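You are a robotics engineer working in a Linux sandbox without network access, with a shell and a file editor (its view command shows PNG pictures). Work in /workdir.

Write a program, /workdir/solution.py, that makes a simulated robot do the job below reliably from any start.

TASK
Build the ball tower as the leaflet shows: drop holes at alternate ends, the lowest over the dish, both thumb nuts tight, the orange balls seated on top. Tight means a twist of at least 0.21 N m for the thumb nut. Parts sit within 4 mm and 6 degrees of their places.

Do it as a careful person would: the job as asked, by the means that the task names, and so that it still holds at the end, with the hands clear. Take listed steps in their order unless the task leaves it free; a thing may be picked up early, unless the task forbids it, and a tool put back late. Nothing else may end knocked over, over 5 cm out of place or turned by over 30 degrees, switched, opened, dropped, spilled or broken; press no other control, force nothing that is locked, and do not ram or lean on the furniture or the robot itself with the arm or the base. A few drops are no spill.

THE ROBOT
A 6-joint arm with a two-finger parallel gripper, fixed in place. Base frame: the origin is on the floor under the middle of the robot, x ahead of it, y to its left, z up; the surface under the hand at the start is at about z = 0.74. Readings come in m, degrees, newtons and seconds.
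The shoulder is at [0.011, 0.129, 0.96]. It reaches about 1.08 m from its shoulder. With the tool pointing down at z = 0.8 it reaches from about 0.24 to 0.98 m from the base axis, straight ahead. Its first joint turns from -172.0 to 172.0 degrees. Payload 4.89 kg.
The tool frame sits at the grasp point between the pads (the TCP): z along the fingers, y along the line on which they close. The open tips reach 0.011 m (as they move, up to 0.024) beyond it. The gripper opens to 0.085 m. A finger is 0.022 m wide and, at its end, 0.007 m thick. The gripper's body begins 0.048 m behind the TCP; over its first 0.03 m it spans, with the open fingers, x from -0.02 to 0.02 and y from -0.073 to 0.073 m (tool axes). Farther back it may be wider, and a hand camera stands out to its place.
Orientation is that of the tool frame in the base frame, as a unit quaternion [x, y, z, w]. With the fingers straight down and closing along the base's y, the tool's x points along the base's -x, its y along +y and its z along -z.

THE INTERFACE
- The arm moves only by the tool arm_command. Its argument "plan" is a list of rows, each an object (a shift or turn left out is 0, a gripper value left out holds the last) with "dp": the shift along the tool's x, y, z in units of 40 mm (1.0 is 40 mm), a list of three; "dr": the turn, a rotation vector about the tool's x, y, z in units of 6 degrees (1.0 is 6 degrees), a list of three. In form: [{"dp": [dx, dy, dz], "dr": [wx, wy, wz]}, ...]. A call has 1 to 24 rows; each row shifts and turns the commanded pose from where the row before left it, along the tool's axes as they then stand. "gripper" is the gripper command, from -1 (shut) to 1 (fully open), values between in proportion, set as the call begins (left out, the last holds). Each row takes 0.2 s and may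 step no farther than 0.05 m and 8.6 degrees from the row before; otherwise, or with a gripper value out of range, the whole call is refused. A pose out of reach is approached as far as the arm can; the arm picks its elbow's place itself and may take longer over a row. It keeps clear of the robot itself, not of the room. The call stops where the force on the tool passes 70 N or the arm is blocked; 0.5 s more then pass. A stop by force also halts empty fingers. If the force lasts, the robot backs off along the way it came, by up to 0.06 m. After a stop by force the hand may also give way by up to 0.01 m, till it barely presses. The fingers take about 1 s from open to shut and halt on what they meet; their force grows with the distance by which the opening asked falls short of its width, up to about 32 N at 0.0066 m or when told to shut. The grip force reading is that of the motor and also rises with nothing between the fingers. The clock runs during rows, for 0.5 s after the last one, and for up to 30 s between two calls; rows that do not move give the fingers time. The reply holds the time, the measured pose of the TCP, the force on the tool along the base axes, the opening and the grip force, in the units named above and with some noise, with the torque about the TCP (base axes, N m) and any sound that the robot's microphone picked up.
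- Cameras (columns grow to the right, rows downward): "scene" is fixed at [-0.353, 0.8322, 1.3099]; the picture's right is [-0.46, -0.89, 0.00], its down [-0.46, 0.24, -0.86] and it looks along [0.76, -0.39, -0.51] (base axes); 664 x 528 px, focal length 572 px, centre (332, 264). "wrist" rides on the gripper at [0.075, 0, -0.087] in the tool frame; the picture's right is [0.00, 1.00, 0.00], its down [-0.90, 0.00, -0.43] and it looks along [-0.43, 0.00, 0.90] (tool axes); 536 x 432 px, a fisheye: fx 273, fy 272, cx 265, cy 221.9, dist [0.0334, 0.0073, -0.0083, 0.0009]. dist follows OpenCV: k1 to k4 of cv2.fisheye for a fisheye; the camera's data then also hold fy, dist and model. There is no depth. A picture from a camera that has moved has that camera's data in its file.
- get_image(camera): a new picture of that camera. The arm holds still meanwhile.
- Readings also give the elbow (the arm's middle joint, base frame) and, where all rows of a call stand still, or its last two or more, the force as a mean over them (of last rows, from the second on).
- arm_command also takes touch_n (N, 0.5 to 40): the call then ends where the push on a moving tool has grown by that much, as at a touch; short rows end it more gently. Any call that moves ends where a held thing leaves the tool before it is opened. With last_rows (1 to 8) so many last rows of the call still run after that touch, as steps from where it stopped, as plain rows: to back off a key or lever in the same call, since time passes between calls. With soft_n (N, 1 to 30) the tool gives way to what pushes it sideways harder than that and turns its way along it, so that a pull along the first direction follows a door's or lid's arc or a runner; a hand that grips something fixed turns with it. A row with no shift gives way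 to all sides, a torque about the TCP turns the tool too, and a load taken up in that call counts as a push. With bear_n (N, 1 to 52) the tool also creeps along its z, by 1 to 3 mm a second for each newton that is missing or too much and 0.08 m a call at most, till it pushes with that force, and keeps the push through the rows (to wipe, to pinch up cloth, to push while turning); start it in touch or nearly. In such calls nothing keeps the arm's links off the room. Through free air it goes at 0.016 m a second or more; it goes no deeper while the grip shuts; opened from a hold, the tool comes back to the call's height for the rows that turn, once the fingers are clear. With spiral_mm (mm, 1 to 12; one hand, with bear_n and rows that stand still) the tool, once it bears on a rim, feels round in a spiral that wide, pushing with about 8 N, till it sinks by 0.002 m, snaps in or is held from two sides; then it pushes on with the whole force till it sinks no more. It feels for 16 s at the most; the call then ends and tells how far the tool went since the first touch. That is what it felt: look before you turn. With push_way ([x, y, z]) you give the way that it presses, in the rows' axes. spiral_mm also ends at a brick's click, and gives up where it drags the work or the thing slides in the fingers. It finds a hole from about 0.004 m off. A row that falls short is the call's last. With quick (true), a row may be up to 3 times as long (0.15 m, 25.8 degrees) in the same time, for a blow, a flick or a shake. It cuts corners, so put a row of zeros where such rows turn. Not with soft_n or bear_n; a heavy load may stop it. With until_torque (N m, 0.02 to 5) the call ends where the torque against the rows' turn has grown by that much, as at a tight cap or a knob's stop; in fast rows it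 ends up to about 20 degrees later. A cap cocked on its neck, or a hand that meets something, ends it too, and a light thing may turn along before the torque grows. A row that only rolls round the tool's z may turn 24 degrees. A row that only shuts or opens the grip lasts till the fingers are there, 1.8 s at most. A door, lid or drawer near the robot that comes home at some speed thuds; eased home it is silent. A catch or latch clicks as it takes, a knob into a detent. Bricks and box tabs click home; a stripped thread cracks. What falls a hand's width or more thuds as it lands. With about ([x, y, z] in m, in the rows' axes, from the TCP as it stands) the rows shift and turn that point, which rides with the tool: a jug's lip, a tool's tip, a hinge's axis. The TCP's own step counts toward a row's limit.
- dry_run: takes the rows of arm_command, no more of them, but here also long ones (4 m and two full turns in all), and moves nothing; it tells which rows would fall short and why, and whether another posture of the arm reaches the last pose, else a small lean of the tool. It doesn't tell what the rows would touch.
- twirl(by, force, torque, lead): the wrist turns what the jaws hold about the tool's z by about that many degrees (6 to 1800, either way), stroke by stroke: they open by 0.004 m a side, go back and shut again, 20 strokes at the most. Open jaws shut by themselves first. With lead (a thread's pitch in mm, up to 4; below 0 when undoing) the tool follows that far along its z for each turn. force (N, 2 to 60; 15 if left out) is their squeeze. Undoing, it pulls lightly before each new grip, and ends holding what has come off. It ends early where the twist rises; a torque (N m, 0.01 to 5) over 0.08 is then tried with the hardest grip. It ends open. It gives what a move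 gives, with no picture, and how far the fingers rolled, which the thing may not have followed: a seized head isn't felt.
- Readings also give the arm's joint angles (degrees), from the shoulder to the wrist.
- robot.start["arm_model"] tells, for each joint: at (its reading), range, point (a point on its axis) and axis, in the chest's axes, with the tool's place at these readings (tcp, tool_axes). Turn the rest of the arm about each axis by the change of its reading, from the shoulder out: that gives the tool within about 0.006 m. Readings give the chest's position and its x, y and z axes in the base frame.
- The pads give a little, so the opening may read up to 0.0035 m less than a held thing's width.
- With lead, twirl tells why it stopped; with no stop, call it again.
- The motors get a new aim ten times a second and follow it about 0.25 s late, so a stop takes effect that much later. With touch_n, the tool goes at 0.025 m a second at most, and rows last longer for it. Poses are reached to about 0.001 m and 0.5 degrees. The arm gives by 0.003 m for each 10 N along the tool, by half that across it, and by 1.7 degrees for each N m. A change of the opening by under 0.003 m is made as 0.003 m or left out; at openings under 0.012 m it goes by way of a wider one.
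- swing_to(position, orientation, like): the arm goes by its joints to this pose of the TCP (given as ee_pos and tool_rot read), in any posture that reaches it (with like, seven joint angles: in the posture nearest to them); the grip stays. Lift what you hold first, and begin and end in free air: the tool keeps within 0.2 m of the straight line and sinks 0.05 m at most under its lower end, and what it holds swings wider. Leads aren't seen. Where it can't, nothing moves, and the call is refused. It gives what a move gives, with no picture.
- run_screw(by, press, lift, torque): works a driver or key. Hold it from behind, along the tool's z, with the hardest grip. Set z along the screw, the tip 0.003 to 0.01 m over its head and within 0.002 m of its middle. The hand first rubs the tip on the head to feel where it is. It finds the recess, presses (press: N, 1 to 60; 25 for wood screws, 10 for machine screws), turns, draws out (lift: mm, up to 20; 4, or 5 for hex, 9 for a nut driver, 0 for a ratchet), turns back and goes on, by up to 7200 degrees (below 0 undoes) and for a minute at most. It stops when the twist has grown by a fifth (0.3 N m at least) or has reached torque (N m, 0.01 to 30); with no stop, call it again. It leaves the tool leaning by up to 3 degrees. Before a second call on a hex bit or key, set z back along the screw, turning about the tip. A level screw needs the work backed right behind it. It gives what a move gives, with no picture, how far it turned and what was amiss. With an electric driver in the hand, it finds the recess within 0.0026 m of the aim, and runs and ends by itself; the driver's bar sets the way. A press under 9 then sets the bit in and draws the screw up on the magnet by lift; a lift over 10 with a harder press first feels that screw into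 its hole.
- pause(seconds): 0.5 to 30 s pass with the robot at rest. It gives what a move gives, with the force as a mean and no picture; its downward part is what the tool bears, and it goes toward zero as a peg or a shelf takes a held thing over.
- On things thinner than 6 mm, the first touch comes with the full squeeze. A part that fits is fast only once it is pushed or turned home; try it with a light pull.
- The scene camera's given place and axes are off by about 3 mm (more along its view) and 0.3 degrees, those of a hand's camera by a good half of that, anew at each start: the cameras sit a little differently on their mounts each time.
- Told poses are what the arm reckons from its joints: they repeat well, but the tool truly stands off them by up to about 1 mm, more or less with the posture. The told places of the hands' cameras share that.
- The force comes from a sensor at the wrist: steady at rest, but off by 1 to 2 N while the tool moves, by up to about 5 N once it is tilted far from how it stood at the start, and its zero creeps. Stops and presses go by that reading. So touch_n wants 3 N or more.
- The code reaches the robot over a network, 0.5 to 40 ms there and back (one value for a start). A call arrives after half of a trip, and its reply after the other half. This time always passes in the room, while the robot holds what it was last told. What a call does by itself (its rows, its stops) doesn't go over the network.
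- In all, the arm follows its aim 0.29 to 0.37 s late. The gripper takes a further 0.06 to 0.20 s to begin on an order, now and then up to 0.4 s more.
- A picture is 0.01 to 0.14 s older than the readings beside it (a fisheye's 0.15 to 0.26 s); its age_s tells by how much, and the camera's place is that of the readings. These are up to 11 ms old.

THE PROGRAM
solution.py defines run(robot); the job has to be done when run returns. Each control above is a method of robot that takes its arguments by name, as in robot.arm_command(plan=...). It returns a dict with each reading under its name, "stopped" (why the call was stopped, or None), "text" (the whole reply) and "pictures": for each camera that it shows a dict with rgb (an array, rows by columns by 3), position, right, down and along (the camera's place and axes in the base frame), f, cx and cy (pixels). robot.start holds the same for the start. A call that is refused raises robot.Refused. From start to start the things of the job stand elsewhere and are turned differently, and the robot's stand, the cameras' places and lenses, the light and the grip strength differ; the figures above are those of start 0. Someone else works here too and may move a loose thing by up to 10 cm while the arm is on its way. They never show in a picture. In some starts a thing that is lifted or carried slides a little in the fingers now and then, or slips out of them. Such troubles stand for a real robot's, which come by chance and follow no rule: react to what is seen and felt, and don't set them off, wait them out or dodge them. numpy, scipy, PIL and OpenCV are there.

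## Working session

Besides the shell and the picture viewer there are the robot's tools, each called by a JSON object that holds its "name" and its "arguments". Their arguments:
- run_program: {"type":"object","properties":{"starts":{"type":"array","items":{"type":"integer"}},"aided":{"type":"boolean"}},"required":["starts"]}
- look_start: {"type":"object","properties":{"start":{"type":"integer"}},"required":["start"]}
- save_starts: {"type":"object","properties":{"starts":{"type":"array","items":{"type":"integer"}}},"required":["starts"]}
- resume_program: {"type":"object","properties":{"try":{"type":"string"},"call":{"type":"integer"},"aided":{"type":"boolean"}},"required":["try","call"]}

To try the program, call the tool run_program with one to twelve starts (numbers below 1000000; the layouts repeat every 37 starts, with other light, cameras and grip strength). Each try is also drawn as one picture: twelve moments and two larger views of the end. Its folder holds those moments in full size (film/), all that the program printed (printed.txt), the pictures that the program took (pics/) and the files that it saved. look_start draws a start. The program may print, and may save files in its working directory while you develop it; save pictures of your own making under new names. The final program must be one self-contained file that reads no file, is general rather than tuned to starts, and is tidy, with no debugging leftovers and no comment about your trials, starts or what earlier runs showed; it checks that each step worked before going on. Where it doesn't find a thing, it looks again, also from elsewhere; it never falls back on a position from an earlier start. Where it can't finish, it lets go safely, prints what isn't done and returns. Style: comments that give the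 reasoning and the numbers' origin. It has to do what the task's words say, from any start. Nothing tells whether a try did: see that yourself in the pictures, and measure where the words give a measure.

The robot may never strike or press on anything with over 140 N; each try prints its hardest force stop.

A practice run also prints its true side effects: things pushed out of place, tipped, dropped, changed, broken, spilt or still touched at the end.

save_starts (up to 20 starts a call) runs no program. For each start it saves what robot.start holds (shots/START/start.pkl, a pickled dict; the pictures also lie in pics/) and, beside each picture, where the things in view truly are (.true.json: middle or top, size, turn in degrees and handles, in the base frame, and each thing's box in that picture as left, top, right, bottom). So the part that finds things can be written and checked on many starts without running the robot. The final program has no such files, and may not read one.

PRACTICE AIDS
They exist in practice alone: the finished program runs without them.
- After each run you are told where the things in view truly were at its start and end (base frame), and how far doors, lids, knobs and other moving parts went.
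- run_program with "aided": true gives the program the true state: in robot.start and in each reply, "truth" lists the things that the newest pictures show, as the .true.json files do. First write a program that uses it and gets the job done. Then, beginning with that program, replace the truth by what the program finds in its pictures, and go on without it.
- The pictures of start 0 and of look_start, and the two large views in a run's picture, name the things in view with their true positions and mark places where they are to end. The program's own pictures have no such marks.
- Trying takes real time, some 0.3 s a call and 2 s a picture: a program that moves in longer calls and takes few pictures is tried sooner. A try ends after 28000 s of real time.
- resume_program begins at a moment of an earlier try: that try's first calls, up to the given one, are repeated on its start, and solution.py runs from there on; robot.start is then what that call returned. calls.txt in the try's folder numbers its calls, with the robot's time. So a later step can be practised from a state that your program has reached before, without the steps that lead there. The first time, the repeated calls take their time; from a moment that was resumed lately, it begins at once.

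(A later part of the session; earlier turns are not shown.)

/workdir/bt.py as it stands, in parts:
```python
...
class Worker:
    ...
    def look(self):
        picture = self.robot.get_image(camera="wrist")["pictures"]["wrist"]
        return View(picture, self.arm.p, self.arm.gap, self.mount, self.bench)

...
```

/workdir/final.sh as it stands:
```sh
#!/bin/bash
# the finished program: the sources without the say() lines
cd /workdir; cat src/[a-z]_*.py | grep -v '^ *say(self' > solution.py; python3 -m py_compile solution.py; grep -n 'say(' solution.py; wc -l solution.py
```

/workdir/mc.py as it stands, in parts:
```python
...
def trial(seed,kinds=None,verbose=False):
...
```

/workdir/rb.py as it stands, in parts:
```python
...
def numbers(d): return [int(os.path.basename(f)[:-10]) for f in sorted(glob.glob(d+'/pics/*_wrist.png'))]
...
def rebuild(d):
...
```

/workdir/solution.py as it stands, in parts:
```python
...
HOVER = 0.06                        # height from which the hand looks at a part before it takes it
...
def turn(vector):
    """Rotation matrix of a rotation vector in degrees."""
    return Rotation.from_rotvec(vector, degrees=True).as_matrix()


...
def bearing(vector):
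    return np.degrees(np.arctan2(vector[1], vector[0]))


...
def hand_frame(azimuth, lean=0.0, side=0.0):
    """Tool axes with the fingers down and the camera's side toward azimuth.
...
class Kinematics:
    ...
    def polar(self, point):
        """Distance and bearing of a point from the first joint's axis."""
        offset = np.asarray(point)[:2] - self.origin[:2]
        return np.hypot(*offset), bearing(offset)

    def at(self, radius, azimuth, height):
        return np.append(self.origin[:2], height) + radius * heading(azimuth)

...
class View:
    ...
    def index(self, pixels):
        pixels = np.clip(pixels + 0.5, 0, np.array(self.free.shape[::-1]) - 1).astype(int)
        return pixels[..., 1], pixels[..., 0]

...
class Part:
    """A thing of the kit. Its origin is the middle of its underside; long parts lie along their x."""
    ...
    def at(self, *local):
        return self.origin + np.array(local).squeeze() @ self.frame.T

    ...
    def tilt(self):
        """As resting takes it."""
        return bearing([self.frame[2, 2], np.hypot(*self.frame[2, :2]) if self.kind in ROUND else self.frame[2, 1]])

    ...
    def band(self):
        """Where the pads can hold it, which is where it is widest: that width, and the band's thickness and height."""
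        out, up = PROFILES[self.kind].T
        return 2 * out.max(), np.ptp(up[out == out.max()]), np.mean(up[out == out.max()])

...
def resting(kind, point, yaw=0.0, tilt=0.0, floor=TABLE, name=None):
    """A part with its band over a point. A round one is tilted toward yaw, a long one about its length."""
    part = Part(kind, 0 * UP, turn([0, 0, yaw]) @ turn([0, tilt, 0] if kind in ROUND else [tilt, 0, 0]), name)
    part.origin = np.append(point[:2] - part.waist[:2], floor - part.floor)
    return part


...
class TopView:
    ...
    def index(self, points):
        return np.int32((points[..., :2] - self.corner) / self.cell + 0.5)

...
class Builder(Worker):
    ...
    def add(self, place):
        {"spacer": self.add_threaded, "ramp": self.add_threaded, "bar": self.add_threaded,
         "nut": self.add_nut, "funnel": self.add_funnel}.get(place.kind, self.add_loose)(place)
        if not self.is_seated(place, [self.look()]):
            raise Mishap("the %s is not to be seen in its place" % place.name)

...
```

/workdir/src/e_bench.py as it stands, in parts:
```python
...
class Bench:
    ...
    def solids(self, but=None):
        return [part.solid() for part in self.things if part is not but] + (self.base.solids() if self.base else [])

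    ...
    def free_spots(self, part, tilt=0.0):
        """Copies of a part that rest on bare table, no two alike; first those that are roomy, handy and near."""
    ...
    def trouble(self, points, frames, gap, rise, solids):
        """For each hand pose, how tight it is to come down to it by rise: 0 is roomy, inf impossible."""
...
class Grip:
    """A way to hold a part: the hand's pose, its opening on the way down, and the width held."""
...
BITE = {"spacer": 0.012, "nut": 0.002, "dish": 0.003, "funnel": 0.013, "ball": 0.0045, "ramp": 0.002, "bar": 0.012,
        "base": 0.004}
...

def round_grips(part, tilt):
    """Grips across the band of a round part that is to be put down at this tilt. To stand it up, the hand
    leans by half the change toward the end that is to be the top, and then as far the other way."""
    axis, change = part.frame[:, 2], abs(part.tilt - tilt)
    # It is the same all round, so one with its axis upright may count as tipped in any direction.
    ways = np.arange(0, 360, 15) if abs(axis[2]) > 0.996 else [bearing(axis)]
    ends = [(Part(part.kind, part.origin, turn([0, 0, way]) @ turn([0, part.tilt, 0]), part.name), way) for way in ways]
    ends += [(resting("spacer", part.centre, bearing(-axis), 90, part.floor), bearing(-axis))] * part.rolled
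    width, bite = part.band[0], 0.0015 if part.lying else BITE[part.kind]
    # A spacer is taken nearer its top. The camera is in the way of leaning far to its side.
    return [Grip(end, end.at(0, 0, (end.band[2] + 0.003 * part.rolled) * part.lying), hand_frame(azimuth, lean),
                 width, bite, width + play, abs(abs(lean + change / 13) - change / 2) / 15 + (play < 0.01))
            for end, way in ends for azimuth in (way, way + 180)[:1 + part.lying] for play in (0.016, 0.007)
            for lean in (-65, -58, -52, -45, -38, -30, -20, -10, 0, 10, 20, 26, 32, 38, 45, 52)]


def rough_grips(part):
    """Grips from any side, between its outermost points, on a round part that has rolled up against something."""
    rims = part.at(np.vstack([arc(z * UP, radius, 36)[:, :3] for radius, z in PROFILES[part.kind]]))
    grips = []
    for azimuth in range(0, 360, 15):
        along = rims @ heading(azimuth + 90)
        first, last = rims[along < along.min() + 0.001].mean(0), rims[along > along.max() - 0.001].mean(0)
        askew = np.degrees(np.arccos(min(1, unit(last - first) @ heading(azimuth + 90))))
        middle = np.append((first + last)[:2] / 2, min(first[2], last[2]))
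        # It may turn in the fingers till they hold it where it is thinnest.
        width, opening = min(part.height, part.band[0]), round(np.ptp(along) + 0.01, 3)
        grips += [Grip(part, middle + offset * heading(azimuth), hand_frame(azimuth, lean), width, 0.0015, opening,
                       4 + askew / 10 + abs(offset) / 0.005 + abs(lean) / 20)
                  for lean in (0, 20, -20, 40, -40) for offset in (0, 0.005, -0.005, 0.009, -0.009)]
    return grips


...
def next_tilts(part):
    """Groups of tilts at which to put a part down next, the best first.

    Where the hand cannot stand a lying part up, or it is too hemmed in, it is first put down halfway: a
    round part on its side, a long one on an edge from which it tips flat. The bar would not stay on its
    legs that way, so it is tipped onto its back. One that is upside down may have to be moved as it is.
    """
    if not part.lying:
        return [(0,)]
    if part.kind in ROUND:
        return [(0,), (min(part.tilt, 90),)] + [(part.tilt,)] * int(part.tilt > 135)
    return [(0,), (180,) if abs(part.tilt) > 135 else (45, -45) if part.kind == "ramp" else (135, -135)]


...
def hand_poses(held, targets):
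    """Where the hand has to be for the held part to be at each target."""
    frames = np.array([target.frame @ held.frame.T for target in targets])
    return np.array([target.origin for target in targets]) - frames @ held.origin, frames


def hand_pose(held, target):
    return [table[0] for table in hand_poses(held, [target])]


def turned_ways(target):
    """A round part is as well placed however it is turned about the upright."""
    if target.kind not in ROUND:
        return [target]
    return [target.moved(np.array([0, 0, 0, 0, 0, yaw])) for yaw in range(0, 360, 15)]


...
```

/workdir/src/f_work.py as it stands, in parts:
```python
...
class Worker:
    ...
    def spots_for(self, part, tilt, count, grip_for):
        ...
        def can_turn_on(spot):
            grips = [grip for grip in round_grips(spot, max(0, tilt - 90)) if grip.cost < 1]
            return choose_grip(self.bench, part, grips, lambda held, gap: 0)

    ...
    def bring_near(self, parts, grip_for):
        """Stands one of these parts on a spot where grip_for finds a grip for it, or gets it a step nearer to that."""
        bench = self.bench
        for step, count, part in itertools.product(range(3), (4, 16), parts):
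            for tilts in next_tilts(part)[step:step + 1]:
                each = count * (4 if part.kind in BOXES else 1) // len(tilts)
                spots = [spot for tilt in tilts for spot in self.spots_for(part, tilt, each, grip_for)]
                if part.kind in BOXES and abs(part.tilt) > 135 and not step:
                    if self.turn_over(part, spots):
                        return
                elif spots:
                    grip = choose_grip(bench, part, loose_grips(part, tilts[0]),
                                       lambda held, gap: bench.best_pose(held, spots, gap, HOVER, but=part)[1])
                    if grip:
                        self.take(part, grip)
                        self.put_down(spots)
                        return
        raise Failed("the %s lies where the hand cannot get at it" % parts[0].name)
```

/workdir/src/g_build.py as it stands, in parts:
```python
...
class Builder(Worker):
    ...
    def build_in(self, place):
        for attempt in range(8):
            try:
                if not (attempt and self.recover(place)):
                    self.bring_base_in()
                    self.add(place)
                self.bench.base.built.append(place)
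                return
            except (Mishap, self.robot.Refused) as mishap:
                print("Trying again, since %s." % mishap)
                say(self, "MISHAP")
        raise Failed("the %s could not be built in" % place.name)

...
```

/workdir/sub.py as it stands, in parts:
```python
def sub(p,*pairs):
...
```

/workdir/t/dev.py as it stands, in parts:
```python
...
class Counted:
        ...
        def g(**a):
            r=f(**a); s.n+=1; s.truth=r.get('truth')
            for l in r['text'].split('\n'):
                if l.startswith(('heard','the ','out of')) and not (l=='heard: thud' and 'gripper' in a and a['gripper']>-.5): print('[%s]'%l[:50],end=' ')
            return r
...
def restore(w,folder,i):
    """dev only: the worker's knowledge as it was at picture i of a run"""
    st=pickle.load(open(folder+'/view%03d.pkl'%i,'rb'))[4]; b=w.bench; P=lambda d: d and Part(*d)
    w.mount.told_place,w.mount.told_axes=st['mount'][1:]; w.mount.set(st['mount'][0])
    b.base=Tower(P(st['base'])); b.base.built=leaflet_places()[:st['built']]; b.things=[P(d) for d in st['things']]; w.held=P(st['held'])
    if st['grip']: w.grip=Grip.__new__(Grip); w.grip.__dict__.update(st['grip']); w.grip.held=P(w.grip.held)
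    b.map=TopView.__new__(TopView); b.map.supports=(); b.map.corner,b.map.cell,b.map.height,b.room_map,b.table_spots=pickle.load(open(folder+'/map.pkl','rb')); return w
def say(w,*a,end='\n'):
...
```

```bash
cd /workdir && python3 - <<'E'
s=open('src/e_bench.py').read(); i=s.index('def round_grips'); j=s.index('def rough_grips')
s=s[:i]+'''def round_grips(part, tilt):
    """Grips across the band of a round part that is to be put down at this tilt. To stand it up, the hand
    leans by half the change toward the end that is to be the top, and then as far the other way."""
    axis, change, grips = part.frame[:, 2], abs(part.tilt - tilt), []
    width, bite = part.band[0], 0.0015 if part.lying else BITE[part.kind]
    # It is the same all round, so one with its axis upright may count as tipped in any direction.
    ways = np.arange(0, 360, 15) if abs(axis[2]) > 0.996 else [bearing(axis)]
    ends = [(Part(part.kind, part.origin, turn([0, 0, way]) @ turn([0, part.tilt, 0]), part.name), way) for way in ways]
    ends += [(resting("spacer", part.centre, bearing(-axis), 90, part.floor), bearing(-axis))] * part.rolled
    # The camera is in the way of leaning far to its side.
    leans = (-65, -58, -52, -45, -38, -30, -20, -10, 0, 10, 20, 26, 32, 38, 45, 52)
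    for (end, way), side, lean in itertools.product(ends, (1, -1)[:1 + part.lying], leans):
        if leans[0] <= lean - side * change <= leans[-1]:
            # A spacer is taken nearer its top.
            spot = end.at(0, 0, (end.band[2] + 0.003 * part.rolled) * part.lying)
            cost = abs(abs(lean + change / 13) - change / 2) / 15
            grips += [Grip(end, spot, hand_frame(way + 90 - 90 * side, lean), width, bite, width + play,
                           cost + (play < 0.01)) for play in (0.016, 0.007)]
    return grips


'''+s[j:]
open('src/e_bench.py','w').write(s)
E
./build.sh t/dev.py t/e9.py; cp final_072.py solution.py
python3 - <<'E'
from off import *
for kind,t0,t1 in (('nut',90,0),('nut',180,90),('nut',42,0),('spacer',90,0),('funnel',53,53),('nut',180,0)):
    p=resting(kind,np.array([.5,0,0]),30,t0); G=round_grips(p,t1); s=resting(kind,np.array([.5,0,0]),0,t1)
    print(kind,t0,t1,len(G),sorted({(round(np.degrees(np.arcsin(-g.frame[2,0]))),round(np.degrees(np.arcsin(-hand_pose(g.held,s)[1][2,0]))),round(hand_pose(g.held,s)[1][2,2],1),round(abs(hand_pose(g.held,s)[1][2,1]),2)) for g in G}).__repr__().replace('np.float64',''))
E
export OMP_NUM_THREADS=1 OPENBLAS_NUM_THREADS=1; time (timeout 300 python3 mc.py "(10,14,100,126,184,178,134)" > /tmp/mc0.txt 2>&1 & timeout 300 python3 mc.py "(50,29,41,53,163,89,109)" > /tmp/mc1.txt 2>&1; wait); cat /tmp/mc[01].txt | cut -c1-170
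```

```text
nut 90 0 20 [(-65, 25, (-0.9), (0.0)), (-58, 32, (-0.8), (0.0)), (-52, 38, (-0.8), (0.0)), (-45, 45, (-0.7), (0.0)), (-38, 52, (-0.6), (0.0)), (26, -64, (-0.4), (0.0)), (32, -58, (-0.5), (0.0)), (38, -52, (-0.6), (0.0)), (45, -45, (-0.7), (0.0)), (52, -38, (-0.8), (0.0))]
nut 180 90 480 [(-65, 25, (-0.9), (0.0)), (-58, 32, (-0.8), (0.0)), (-52, 38, (-0.8), (0.0)), (-45, 45, (-0.7), (0.0)), (-38, 52, (-0.6), (0.0)), (26, -64, (-0.4), (0.0)), (32, -58, (-0.5), (0.0)), (38, -52, (-0.6), (0.0)), (45, -45, (-0.7), (0.0)), (52, -38, (-0.8), (0.0))]
nut 42 0 40 [(-65, -23, (-0.9), (0.0)), (-58, -16, (-1.0), (0.0)), (-52, -10, (-1.0), (0.0)), (-45, -3, (-1.0), (0.0)), (-38, 4, (-1.0), (0.0)), (-30, 12, (-1.0), (0.0)), (-20, -62, (-0.5), (0.0)), (-20, 22, (-0.9), (0.0)), (-10, -52, (-0.6), (0.0)), (-10, 32, (-0.8), (0.0)), (0, -42, (-0.7), (0.0)), (0, 42, (-0.7), (0.0)), (10, -32, (-0.8), (0.0)), (10, 52, (-0.6), (0.0)), (20, -22, (-0.9), (0.0)), (26, -16, (-1.0), (0.0)), (32, -10, (-1.0), (0.0)), (38, -4, (-1.0), (0.0)), (45, 3, (-1.0), (0.0)), (52, 10, (-1.0), (0.0))]
spacer 90 0 40 [(-65, 25, (-0.9), (0.0)), (-58, 32, (-0.8), (0.0)), (-52, 38, (-0.8), (0.0)), (-45, 45, (-0.7), (0.0)), (-38, 52, (-0.6), (0.0)), (26, -64, (-0.4), (0.0)), (32, -58, (-0.5), (0.0)), (38, -52, (-0.6), (0.0)), (45, -45, (-0.7), (0.0)), (52, -38, (-0.8), (0.0))]
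funnel 53 53 64 [(-65, -65, (-0.4), (0.0)), (-58, -58, (-0.5), (0.0)), (-52, -52, (-0.6), (0.0)), (-45, -45, (-0.7), (0.0)), (-38, -38, (-0.8), (0.0)), (-30, -30, (-0.9), (0.0)), (-20, -20, (-0.9), (0.0)), (-10, -10, (-1.0), (0.0)), (0, 0, (-1.0), (0.0)), (10, 10, (-1.0), (0.0)), (20, 20, (-0.9), (0.0)), (26, 26, (-0.9), (0.0)), (32, 32, (-0.8), (0.0)), (38, 38, (-0.8), (0.0)), (45, 45, (-0.7), (0.0)), (52, 52, (-0.6), (0.0))]
nut 180 0 0 []
10 L28 k18 funnel 180 free r0.72 [-364. -157.] ok 6s 180/-38 89/-26 0/0
14 L13 k15 nut 180 free r0.65 [54. 79.] ok 2s 180/52 89/52 0/0
100 L28 k15 nut 180 free r0.50 [-116.  -82.] ok 2s 180/52 89/-26 0/0 near -4/26@
126 L4 k0 dish 180 free r0.89 [-294.  111.] ok 20s 180/-38 89/52 0/12
184 L7 k0 dish 180 free r0.68 [-144. -117.] ok 19s 180/-38 89/-45 0/12
178 L20 k14 nut 180 free r0.84 [251. -21.] FAILED the nut cannot be gripped so that it can be built in 13s 180/52 89/0 89/0 89/0 89/0 89/0 89/0
134 L28 k18 funnel 180 free r0.55 [-165.  -81.] ok 7s 180/52 89/-38 0/0
50 L28 k14 nut 180 free r0.69 [-204.  145.] ok 2s 180/52 89/-32 0/0
29 L35 k0 dish 180 free r0.65 [-185.   59.] ok 18s 180/-38 89/-45 0/12
41 L24 k18 funnel 180 free r0.71 [-163.  -48.] FAILED the funnel cannot be gripped so that it can be built in 38s 180/52 89/0 89/0 89/0 89/0 89/0 89/0
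53 L27 k0 dish 180 free r0.75 [-394.  214.] ok 24s 180/-38 89/-45 0/12
163 L14 k15 nut 180 free r0.75 [-203.  158.] ok 5s 180/52 89/0 89/52 0/0
89 L32 k10 spacer 90 leaflet r0.91 [-306.  263.] ok 10s 89/-10 89/-32 0/0 near 2/31@
109 L20 k10 spacer 90 nut r0.84 [250. -18.] ok 11s 89/10 89/-32 0/0
real	1m48.713s
user	2m57.455s
sys	0m0.154s
```

```bash
cd /workdir && python3 - <<'E'
from sub import sub
sub('src/e_bench.py',
('''        return [(0,), (min(part.tilt, 90),)] + [(part.tilt,)] * int(part.tilt > 135)
''','''        return [(0,), (min(part.tilt, 90),)] if part.tilt < 135 else [(90,), (part.tilt,)]
'''))
sub('src/f_work.py',('itertools.product(range(3), (4, 16), parts)','itertools.product(range(2), (4, 16), parts)'))
E
./build.sh t/dev.py t/e9.py; cp final_072.py solution.py
cat > t/m6.py <<'E'
import sys; sys.path.insert(0,'/workdir')
from mc import *
w=trial(int(sys.argv[1]),[],True); b=w.bench; p=w.fallen; tk=w.take; n=[0]
def take(part,grip):
    print('take tilt %.0f r %.2f az %.0f'%(part.tilt,*w.kin.polar(part.centre)),'axis az %.0f'%bearing(part.frame[:,2]),part.frame[2].round(2)); n[0]+=1
    if n[0]==3:
        G=round_grips(part,0); print([(round(np.degrees(np.arcsin(-g.frame[2,0]))),round(g.cost,1),round(float(b.trouble(g.point[None],g.frame[None],g.opening,HOVER,b.solids(but=part))[0]),1)) for g in G[::2]])
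        for s in itertools.islice(b.free_spots(part,0),16):
            print('r %.2f az %.0f'%w.kin.polar(s.origin),[int(np.isfinite(b.trouble(*hand_poses(g.held,turned_ways(s)),g.opening,HOVER,b.solids(but=part))).sum()) for g in G[::2]])
        sys.exit()
    tk(part,grip)
w.take=take; w.add(w.place)
E
python3 t/m6.py 178 | sed 's/np.float64//g'
```

```text
take tilt 180 r 0.84 az 51 axis az -94 [-0.  0. -1.]
take tilt 90 r 0.72 az 21 axis az 15 [-1.  0.  0.]
take tilt 90 r 0.72 az 14 axis az 0 [-1.  0.  0.]
[(26, (0.8), inf), (32, (0.4), inf), (38, (0.0), inf), (45, (0.5), inf), (52, (0.9), inf), (-65, (0.9), inf), (-58, (0.4), inf), (-52, (0.0), inf), (-45, (0.5), inf), (-38, (0.9), 0.0)]
r 0.72 az 14 [8, 9, 14, 17, 20, 23, 21, 19, 18, 0]
r 0.68 az 15 [10, 12, 18, 19, 19, 22, 20, 18, 18, 0]
r 0.72 az 18 [8, 9, 12, 14, 18, 19, 18, 17, 16, 0]
r 0.67 az 19 [10, 12, 16, 16, 17, 18, 17, 17, 16, 0]
r 0.76 az 13 [7, 9, 13, 15, 17, 23, 22, 18, 16, 0]
r 0.73 az 22 [6, 10, 11, 13, 17, 18, 17, 16, 14, 0]
r 0.78 az 18 [6, 8, 10, 12, 14, 22, 18, 15, 14, 0]
r 0.60 az 20 [14, 15, 17, 17, 17, 17, 17, 16, 16, 0]
r 0.79 az 25 [4, 6, 10, 10, 12, 17, 13, 12, 10, 0]
r 0.83 az 13 [6, 10, 13, 14, 14, 17, 16, 15, 15, 0]
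r 0.85 az 21 [3, 5, 9, 13, 13, 16, 15, 14, 14, 0]
r 0.75 az 31 [5, 7, 8, 10, 12, 12, 12, 12, 10, 0]
r 0.67 az 26 [9, 12, 16, 16, 16, 16, 16, 15, 14, 0]
r 0.86 az 29 [4, 5, 6, 6, 7, 15, 11, 7, 6, 0]
r 0.55 az 64 [5, 9, 14, 17, 21, 22, 22, 20, 15, 0]
r 0.84 az 37 [3, 5, 4, 4, 5, 8, 6, 5, 4, 0]
```

```bash
cd /workdir && sed -i 's/if grip.cost < 1\]/if grip.cost < 0.5]/' src/f_work.py && ./build.sh t/dev.py t/e9.py; cp final_072.py solution.py
export OMP_NUM_THREADS=1 OPENBLAS_NUM_THREADS=1; time (timeout 540 python3 mc.py "[178,41]+list(range(1000,1600,2))" spacer nut ball funnel dish > /tmp/mc0.txt 2>&1 & timeout 540 python3 mc.py "range(1001,1600,2)" spacer nut ball funnel dish > /tmp/mc1.txt 2>&1; wait); cat /tmp/mc[01].txt | wc -l; cat /tmp/mc[01].txt | grep -v ' ok ' | cut -c1-170; cat /tmp/mc[01].txt | grep ' ok ' | grep 'near -\|short\|REF' | cut -c1-170 | head
```

```text
288
1157 L4 k15 nut 42 leaflet r0.99 [-282.  222.] FAILED the nut lies where the hand cannot get at it 6s
1066 L36 k7 spacer 90 free r0.61 [-55. 155.] ok 2s 89/-26 0/0 near -2/55@
1106 L4 k15 nut 180 free r0.80 [-83.  73.] ok 2s 180/-26 89/-38 0/0 near -4/51@
real	9m0.011s
user	17m51.804s
sys	0m0.472s
```

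```bash
cd /workdir && sed -i 's/for attempt in range(8):/for attempt in range(10):/' src/g_build.py && ./build.sh t/dev.py t/e12.py && cat > t/r6.py <<'E'
"""state files for resuming a plain run: r6.py RUN_startS built pic 'names still loose'"""
import sys; sys.path.insert(0,'/workdir')
from rb import *
d='runs/'+sys.argv[1]; w=rebuild(d); b=w.bench; keep=sys.argv[4].split()+['leaflet','board']
dump=lambda p:(p.kind,p.origin,p.frame,p.name)
st=dict(held=None,grip=None,base=dump(b.base),built=int(sys.argv[2]),things=[dump(p) for p in b.things if p.name in keep],mount=(w.mount.error,w.mount.told_place,w.mount.told_axes))
pickle.dump((0,0,0,0,st),open(d+'/view000.pkl','wb')); pickle.dump((b.map.corner,b.map.cell,b.map.height,np.float32(b.room_map),b.table_spots),open(d+'/map.pkl','wb'))
G=[l for l in open(d+'/calls.txt') if 'get_image' in l]; N=numbers(d)[1:]; print(len(G),len(N),G[N.index(int(sys.argv[3]))])
E
python3 t/r6.py 072_start213 11 605 'blue bar nut ball funnel'; python3 t/r6.py 072_start214 15 546 'ball funnel'; echo "{213:('072',0,1,1),214:('072',0,1,1)}" > resume.txt; cp -r src src_073
```

```text
262 262 550 1248.9 s get_image

115 115 494 1201.1 s get_image
```

{"name": "resume_program", "arguments": {"try": "072_start214", "call": 494}}

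```text
start 214: the program ran to its end; ended at 2049 s after 348 calls; force stops 0; side effects: none; picture: runs/074_start214/film.png
truly, at the start (base frame, m): tower base middle [0.499, 0.266, 0.851], turned -118.0 degrees; catch dish middle [0.376, 0.708, 0.748], turned -65.0 degrees; metal spacer middle [0.256, 0.348, 0.752], turned 133.0 degrees; metal spacer middle [0.41, 0.383, 0.752], turned 99.0 degrees; red tower ramp middle [0.763, 0.158, 0.747], turned -46.0 degrees; metal spacer middle [0.274, 0.522, 0.76], turned 169.0 degrees; metal spacer middle [0.512, 0.449, 0.752], turned -36.0 degrees; yellow tower ramp middle [0.864, 0.21, 0.747], turned -45.0 degrees; metal spacer middle [0.618, 0.47, 0.752], turned 60.0 degrees; metal spacer middle [0.533, 0.607, 0.752], turned 75.0 degrees; green tower ramp middle [0.562, 0.051, 0.747], turned -95.0 degrees; metal spacer middle [0.62, 0.402, 0.752], turned -9.0 degrees; metal spacer middle [0.406, 0.614, 0.752], turned -44.0 degrees; blue tower ramp middle [0.802, 0.194, 0.747], turned 134.0 degrees; top bar middle [0.802, 0.414, 0.754], turned 61.0 degrees; orange ball middle [0.306, 0.676, 0.749], turned -55.0 degrees
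truly, at the end (base frame, m): tower base middle [0.499, 0.266, 0.851], turned -117.0 degrees; catch dish middle [0.468, 0.205, 0.769], turned -76.0 degrees; metal spacer middle [0.548, 0.362, 0.773], turned 100.0 degrees; metal spacer middle [0.449, 0.17, 0.773], turned 26.0 degrees; red tower ramp middle [0.498, 0.266, 0.792], turned -117.0 degrees; metal spacer middle [0.548, 0.362, 0.812], turned 113.0 degrees; metal spacer middle [0.45, 0.17, 0.812], turned -69.0 degrees; yellow tower ramp middle [0.499, 0.265, 0.831], turned 63.0 degrees; metal spacer middle [0.548, 0.362, 0.89], turned 49.0 degrees; metal spacer middle [0.449, 0.17, 0.89], turned 27.0 degrees; green tower ramp middle [0.498, 0.266, 0.87], turned -117.0 degrees; metal spacer middle [0.548, 0.362, 0.851], turned 20.0 degrees; metal spacer middle [0.45, 0.17, 0.851], turned -85.0 degrees; blue tower ramp middle [0.499, 0.265, 0.909], turned 63.0 degrees; top bar middle [0.499, 0.266, 0.93], turned -117.0 degrees; orange ball middle [0.306, 0.676, 0.749], turned -55.0 degrees
                                                                                                                                                                                                                                                                                                                                                                                                                                                                                                                                                                                                                                                                                                                                                                                                                                                                                                                                                                                                                                                                                                                                                                                                                                                                                                                                                                                      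                                                                                                                                                                                                                                                                                                                                                                                                                                                                                                                                                                                                                                                                                                                                                                                                                                                                                                                                                                                                                                                                                                                                                                                                
DONE cpu 103
```

{"name": "resume_program", "arguments": {"try": "072_start213", "call": 550}}

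```text
start 213: the program ran to its end; ended at 1466 s after 100 calls; force stops 0; side effects: none; picture: runs/075_start213/film.png
truly, at the start (base frame, m): tower base middle [0.446, 0.215, 0.851], turned -112.0 degrees; catch dish middle [0.355, 0.712, 0.748], turned -53.0 degrees; metal spacer middle [0.3, 0.685, 0.752], turned 141.0 degrees; metal spacer middle [0.357, 0.457, 0.76], turned -28.0 degrees; red tower ramp middle [0.686, 0.055, 0.747], turned -58.0 degrees; metal spacer middle [0.226, 0.562, 0.748], turned -104.0 degrees; metal spacer middle [0.638, 0.41, 0.752], turned 144.0 degrees; yellow tower ramp middle [0.964, 0.35, 0.747], turned 113.0 degrees; metal spacer middle [0.187, 0.616, 0.752], turned -111.0 degrees; metal spacer middle [0.603, 0.46, 0.752], turned 122.0 degrees; green tower ramp middle [0.865, 0.256, 0.747], turned -56.0 degrees; metal spacer middle [0.381, 0.654, 0.752], turned 12.0 degrees; metal spacer middle [0.533, 0.488, 0.752], turned -161.0 degrees; blue tower ramp middle [0.772, 0.11, 0.747], turned 130.0 degrees; top bar middle [0.82, 0.459, 0.754], turned 40.0 degrees; orange ball middle [0.345, 0.378, 0.749], turned 164.0 degrees
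truly, at the end (base frame, m): tower base middle [0.445, 0.215, 0.851], turned -113.0 degrees; catch dish middle [0.419, 0.153, 0.769], turned -46.0 degrees; metal spacer middle [0.404, 0.116, 0.89], turned 8.0 degrees; metal spacer middle [0.487, 0.314, 0.773], turned -64.0 degrees; red tower ramp middle [0.446, 0.216, 0.792], turned -113.0 degrees; metal spacer middle [0.487, 0.315, 0.89], turned 91.0 degrees; metal spacer middle [0.486, 0.315, 0.812], turned 138.0 degrees; yellow tower ramp middle [0.445, 0.215, 0.831], turned 67.0 degrees; metal spacer middle [0.404, 0.115, 0.773], turned -154.0 degrees; metal spacer middle [0.404, 0.116, 0.812], turned 87.0 degrees; green tower ramp middle [0.445, 0.216, 0.87], turned -113.0 degrees; metal spacer middle [0.486, 0.315, 0.851], turned -30.0 degrees; metal spacer middle [0.404, 0.115, 0.851], turned -77.0 degrees; blue tower ramp middle [0.772, 0.11, 0.747], turned 130.0 degrees; top bar middle [0.82, 0.459, 0.754], turned 40.0 degrees; orange ball middle [0.345, 0.378, 0.749], turned 164.0 degrees
                                                                                                                                                                                                                                                                                                                                                                                                                                                                                                                                                                                                                                                                                                                                                                                                                                                                                                                                                                                                                                                                                                                                                                                                                                                                                                                                                                                 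                                                                                                                                                                                                                                                                                                                                                                                                                                                                                                                                                                                                                                                                                                                                                                                                                                                                                                                                                                                                                                                                                                                                                                                                      
DONE cpu 22
```

```bash
cd /workdir
cut -c1-260 runs/074_start214/printed.txt | grep -v '^ *$' | head -70; echo ------; cut -c1-260 runs/075_start213/printed.txt | grep -v '^ *$' | head -40
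```

```text
tower (0.4449280999857312, array([-1.55,  0.41,  0.  ])) tower (0.4449280999857312, array([-1.55,  0.41,  0.  ])) tower (0.5471553726305305, array([-1.  ,  0.96,  0.  ])) missing nut 1 [(array([583.46, 594.92, 750.15]), 42, 0.59, 195), (array([256.46, 727.98, 
inspect nut [583.46 594.92 750.15] 42 0.59 4 -> (array([583.87, 595.11, 753.22]), 40, 0.47) | t1338 c60 v26
take nut 40 [0. 0.] 0.69 [0.02 0.02] gap 14.0 33.9 held 0.46 [ 0.87 -3.76  9.2 ] [38.51 19.5   7.71] low 367 124 put -4.03 | t1379 c75 v28
inspect nut [743.45 234.87 750.13] 40 0.0 4 -> (array([746.83, 231.71, 754.  ]), 90, 0.24) | t1400 c85 v32
missing nut 1 [(array([744.63, 224.51, 747.  ]), 0, 0.62, 331), (array([365.41, 409.51, 754.  ]), 90, 0.39, 6)] | t1416 c93 v35
inspect nut [744.63 224.51 747.  ] 0 0.62 3 -> (array([744.15, 224.86, 747.  ]), 0, 0.49) | t1435 c101 v38
take nut 0 [0. 0.] 0.57 [-1.12  0.07] gap 27.6 28.8 held 0.27 [ 0.01  0.13 -0.24] [-0.09  0.07 -0.  ] low 253 125 held 0.34 [ 0.01  0.07 -0.26] [-0.08  0.11 -0.  ] sight 0.7 [ 0.17 -0.27] 0.66 settle 2 [-0.03  0.13] -0.0 
   down 10.8 [-0.02  0.33 -0.29] False held 0.51 [0.6  0.48 0.96] [ 0.05 15.7   0.  ] level [  0.75 -15.29   0.  ] -0.9 
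   down 12.9 [ 0.13  0.45 -0.19] True 
   down 9.4 [-0.94  0.52  0.09] False held 0.42 [-0.   -0.17  0.06] [ 0.14 -0.28 -0.04] level [ 0.19 -0.23  0.  ] -1.7 held 0.44 [ 0.   -0.11  0.02] [ 0.04  0.03 -0.01] sight 0.69 [-0.46 -0.42] 0.46 settle 1 [ 0.28 -0.22] -0.0 
   down 9.41 [0.4  0.09 0.22] False held 0.39 [ 0.05  0.07 -0.04] [ 0.08  1.18 -0.02] level [ 0.27 -1.36  0.  ] -1.58 
   down 13.13 [ 0.03  0.26 -0.12] True 
   down 9.53 [ 0.04 -0.19 -0.13] False held 0.42 [ 0.07 -0.21 -0.18] [ 0.08  2.29 -0.02] level [-0.22 -2.36  0.  ] -1.42 held 0.42 [0.01 0.08 0.03] [ 0.12  0.04 -0.04] sight 0.7 [-0.44 -0.09] 0.44 settle 2 [ 0.06 -0.07] 0.0 
   down 8.95 [ 0.06 -0.1   0.8 ] False held 0.43 [ 0.03  0.1  -0.05] [ 0.09  0.85 -0.03] level [ 0.1  -0.77  0.  ] -2.01 
   down 12.77 [ 0.24 -0.08  0.21] True 
   down 9.17 [-0.21  0.21  0.5 ] False held 0.43 [ 0.   -0.03 -0.01] [0.   0.11 0.  ] level [-0.22 -0.16  0.  ] -1.83 held 0.43 [0.   0.05 0.  ] [0.   0.04 0.  ] sight 0.67 [-0.08 -0.07] 0.39 settle 3 [-0.3   0.22] 0.0 
   down 9.28 [-0.36  0.13  0.3 ] False held 0.4 [ 0.04  0.09 -0.42] [-0.11  3.66  0.04] level [ 0.   -3.29  0.  ] -1.28 
   down 12.24 [ 0.07  0.25 -0.05] True 
   down 8.94 [-0.17 -0.13 -0.17] False held 0.42 [ 0.2  -0.48 -0.15] [ 0.14  6.06 -0.06] level [ 0.52 -6.14  0.  ] -2.08 held 0.34 [ 0.15 -0.39  0.26] [ 0.45 -0.07 -0.25] sight 0.63 [-0.09 -0.  ] 0.53 settle 1 [-0.17  0.19] 0.0 
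   down 8.12 [-0.06  0.06  0.23] False held 0.32 [ 0.16 -0.26  0.13] [ 0.22  1.55 -0.13] level [ 0.1 -1.5  0. ] -3.07 
   down 8.13 [-0.03  0.01  0.16] False held 0.38 [ 0.19 -0.13  0.19] [ 0.2   1.23 -0.12] level [ 0.29 -1.03  0.  ] -3.1 held 0.4 [-0.01 -0.32 -0.02] [ 0.34  0.05 -0.21] sight 0.62 [-0.59 -0.4 ] 0.4 settle 3 [0.17 0.27] -0.0 
   down 8.44 [-0.01  0.07 -0.37] False held 0.35 [-0.19 -0.38 -0.35] [ 0.13  0.46 -0.08] level [ 0.49 -0.25  0.  ] -2.12 
   down 8.09 [-0.47  0.   -0.14] False held 0.34 [-0.17 -0.07 -0.31] [-0.09  0.4   0.06] level [-0.09 -0.56  0.  ] -2.56 held 0.35 [-0.04  0.07 -0.07] [-0.02  0.09  0.02] sight 0.63 [-0.73 -0.  ] 0.41 settle 0 [-0.27  0.21] 0.0 
   down 8.21 [-0.04  0.19  0.07] False held 0.32 [-0.31  0.11 -0.46] [-0.38 -0.14  0.25] level [-0.83  0.5   0.  ] -2.16 
   down 7.95 [-0.27  0.16  0.88] False held 0.32 [-0.    0.24 -0.03] [-0.39  0.42  0.25] level [-0.39 -0.69  0.  ] -3.04 held 0.34 [-0.07  0.35 -0.1 ] [-0.31  0.    0.21] sight 0.63 [-0.07 -0.19] 0.42 settle 2 [ 0.   -0.27] 0.0 
   down 7.98 [ 0.33 -0.29  0.09] False held 0.45 [-0.74  1.31 -1.98] [-0.18 18.8   0.07] level [  0.8  -18.34   0.  ] -0.54 
   down 13.07 [ 0.09 -0.26 -0.22] True 
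   down 10.37 [-0.09 -0.13 -0.31] False held 0.51 [2.52 0.01 2.01] [-0.02 -1.04  0.02] level [-0.27  0.74  0.  ] -3.89 Trying again, since the nut does not go in.
MISHAP | t1660 c251 v64
tower (0.42864792228596243, array([-1.54, -0.36,  0.  ])) tower (0.42864792228596243, array([-1.54, -0.36,  0.  ])) [heard: thud] LOST at [0.86 0.09 1.06] tower (0.5009314828977495, array([-1.85, -0.42,  0.  ])) missing nut 1 [(array([833.02, 111.74, 747.  ]),
inspect nut [833.02 111.74 747.  ] 0 0.83 3 -> (array([833.39, 112.2 , 750.08]), 1, 0.67) | t1802 c314 v93
take nut 1 [0. 0.] 0.77 [-0.5   0.09] gap 27.6 28.6 held 0.45 [-0.01  0.56  0.59] [ 0.08  0.12 -0.  ] low 299 125 held 0.47 [-0.01  0.13  0.22] [0.08 0.1  0.  ] sight 0.72 [0.71 0.2 ] 0.47 settle 1 [ 0.2  -0.11] 0.0 
   down 10.87 [-0.21  0.22 -0.39] False held 0.58 [ 0.49 -0.05 -0.08] [-0.14  6.85  0.  ] level [ 0.08 -6.64  0.  ] 0.0 
   down 12.94 [-0.24  0.2  -0.12] True 
   down 2.04 [-2.42 -0.29  0.7 ] False 
  twirl 1050.0 2.52 None 
  twirl 900.0 1.02 None 
  twirl 229.0 0.52 the twist at the wrist rose to the torque asked for 
  extra 1.0 the twist at the wrist rose to the torque asked for 
  extra 0.0 the twist at the wrist rose to the torque asked for 
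 SEATED nut 0.60/0.3  | t2049 c348 v98
DONE cpu 103
------
tower (0.5302151015857233, array([-0.4 ,  1.31,  0.  ])) missing spacer 1 [(array([121.42, 737.64, 749.  ]), 90, 0.77, 0)] | t1287 c16 v6
inspect spacer [121.42 737.64 749.  ] 90 0.7657795 4 -> (array([115.42, 731.64, 749.  ]), 90, -0.1) | t1312 c26 v10
missing spacer 1 [(array([121.42, 737.64, 749.  ]), 90, 0.77, 0)] | t1312 c26 v10
 SEATED spacer 0.18/0.5 0.22/3.0 0.16/0.9 0.11/2.4  | t1312 c26 v10
missing spacer 1 [(array([386.84, 731.69, 749.  ]), 90, 1.0, 54), (array([-139.89,  979.07,  752.  ]), 0, 0.47, 0), (array([-65.77, 900.05, 752.  ]), 0, 0.37, 0)] | t1358 c54 v23
inspect spacer [386.84 731.69 749.  ] 90 1.0 4 -> (array([386.84, 732.39, 749.  ]), 90, 0.88) | t1385 c64 v27
take spacer 90 [-38.   0.] 0.47 [1.41 0.21] gap 16.4 22.3 held 0.56 [ 0.21 -0.95  0.17] [ 0.07  0.6  -0.06] low 142 0 put 1.27 | t1420 c78 v29
take spacer 0 [0. 0.] 0.55 [0.82 0.95] gap 17.5 22.8 held 0.77 [-0.4  -0.94 -0.  ] [-0.25 -0.1   0.  ] low 360 181 held 0.63 [0.   0.01 0.03] [ 0.04 -0.09 -0.  ] sight 0.74 [-0.15 -1.11] 0.74 settle 2 [ 0.01 -0.43] 0.0 
   down 27.18 [0.03 0.14 0.08] True 
   down -2.82 [ 0.22 -0.09  0.2 ] True 
 SEATED spacer 0.45/0.9  | t1466 c100 v33
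DONE cpu 22
```

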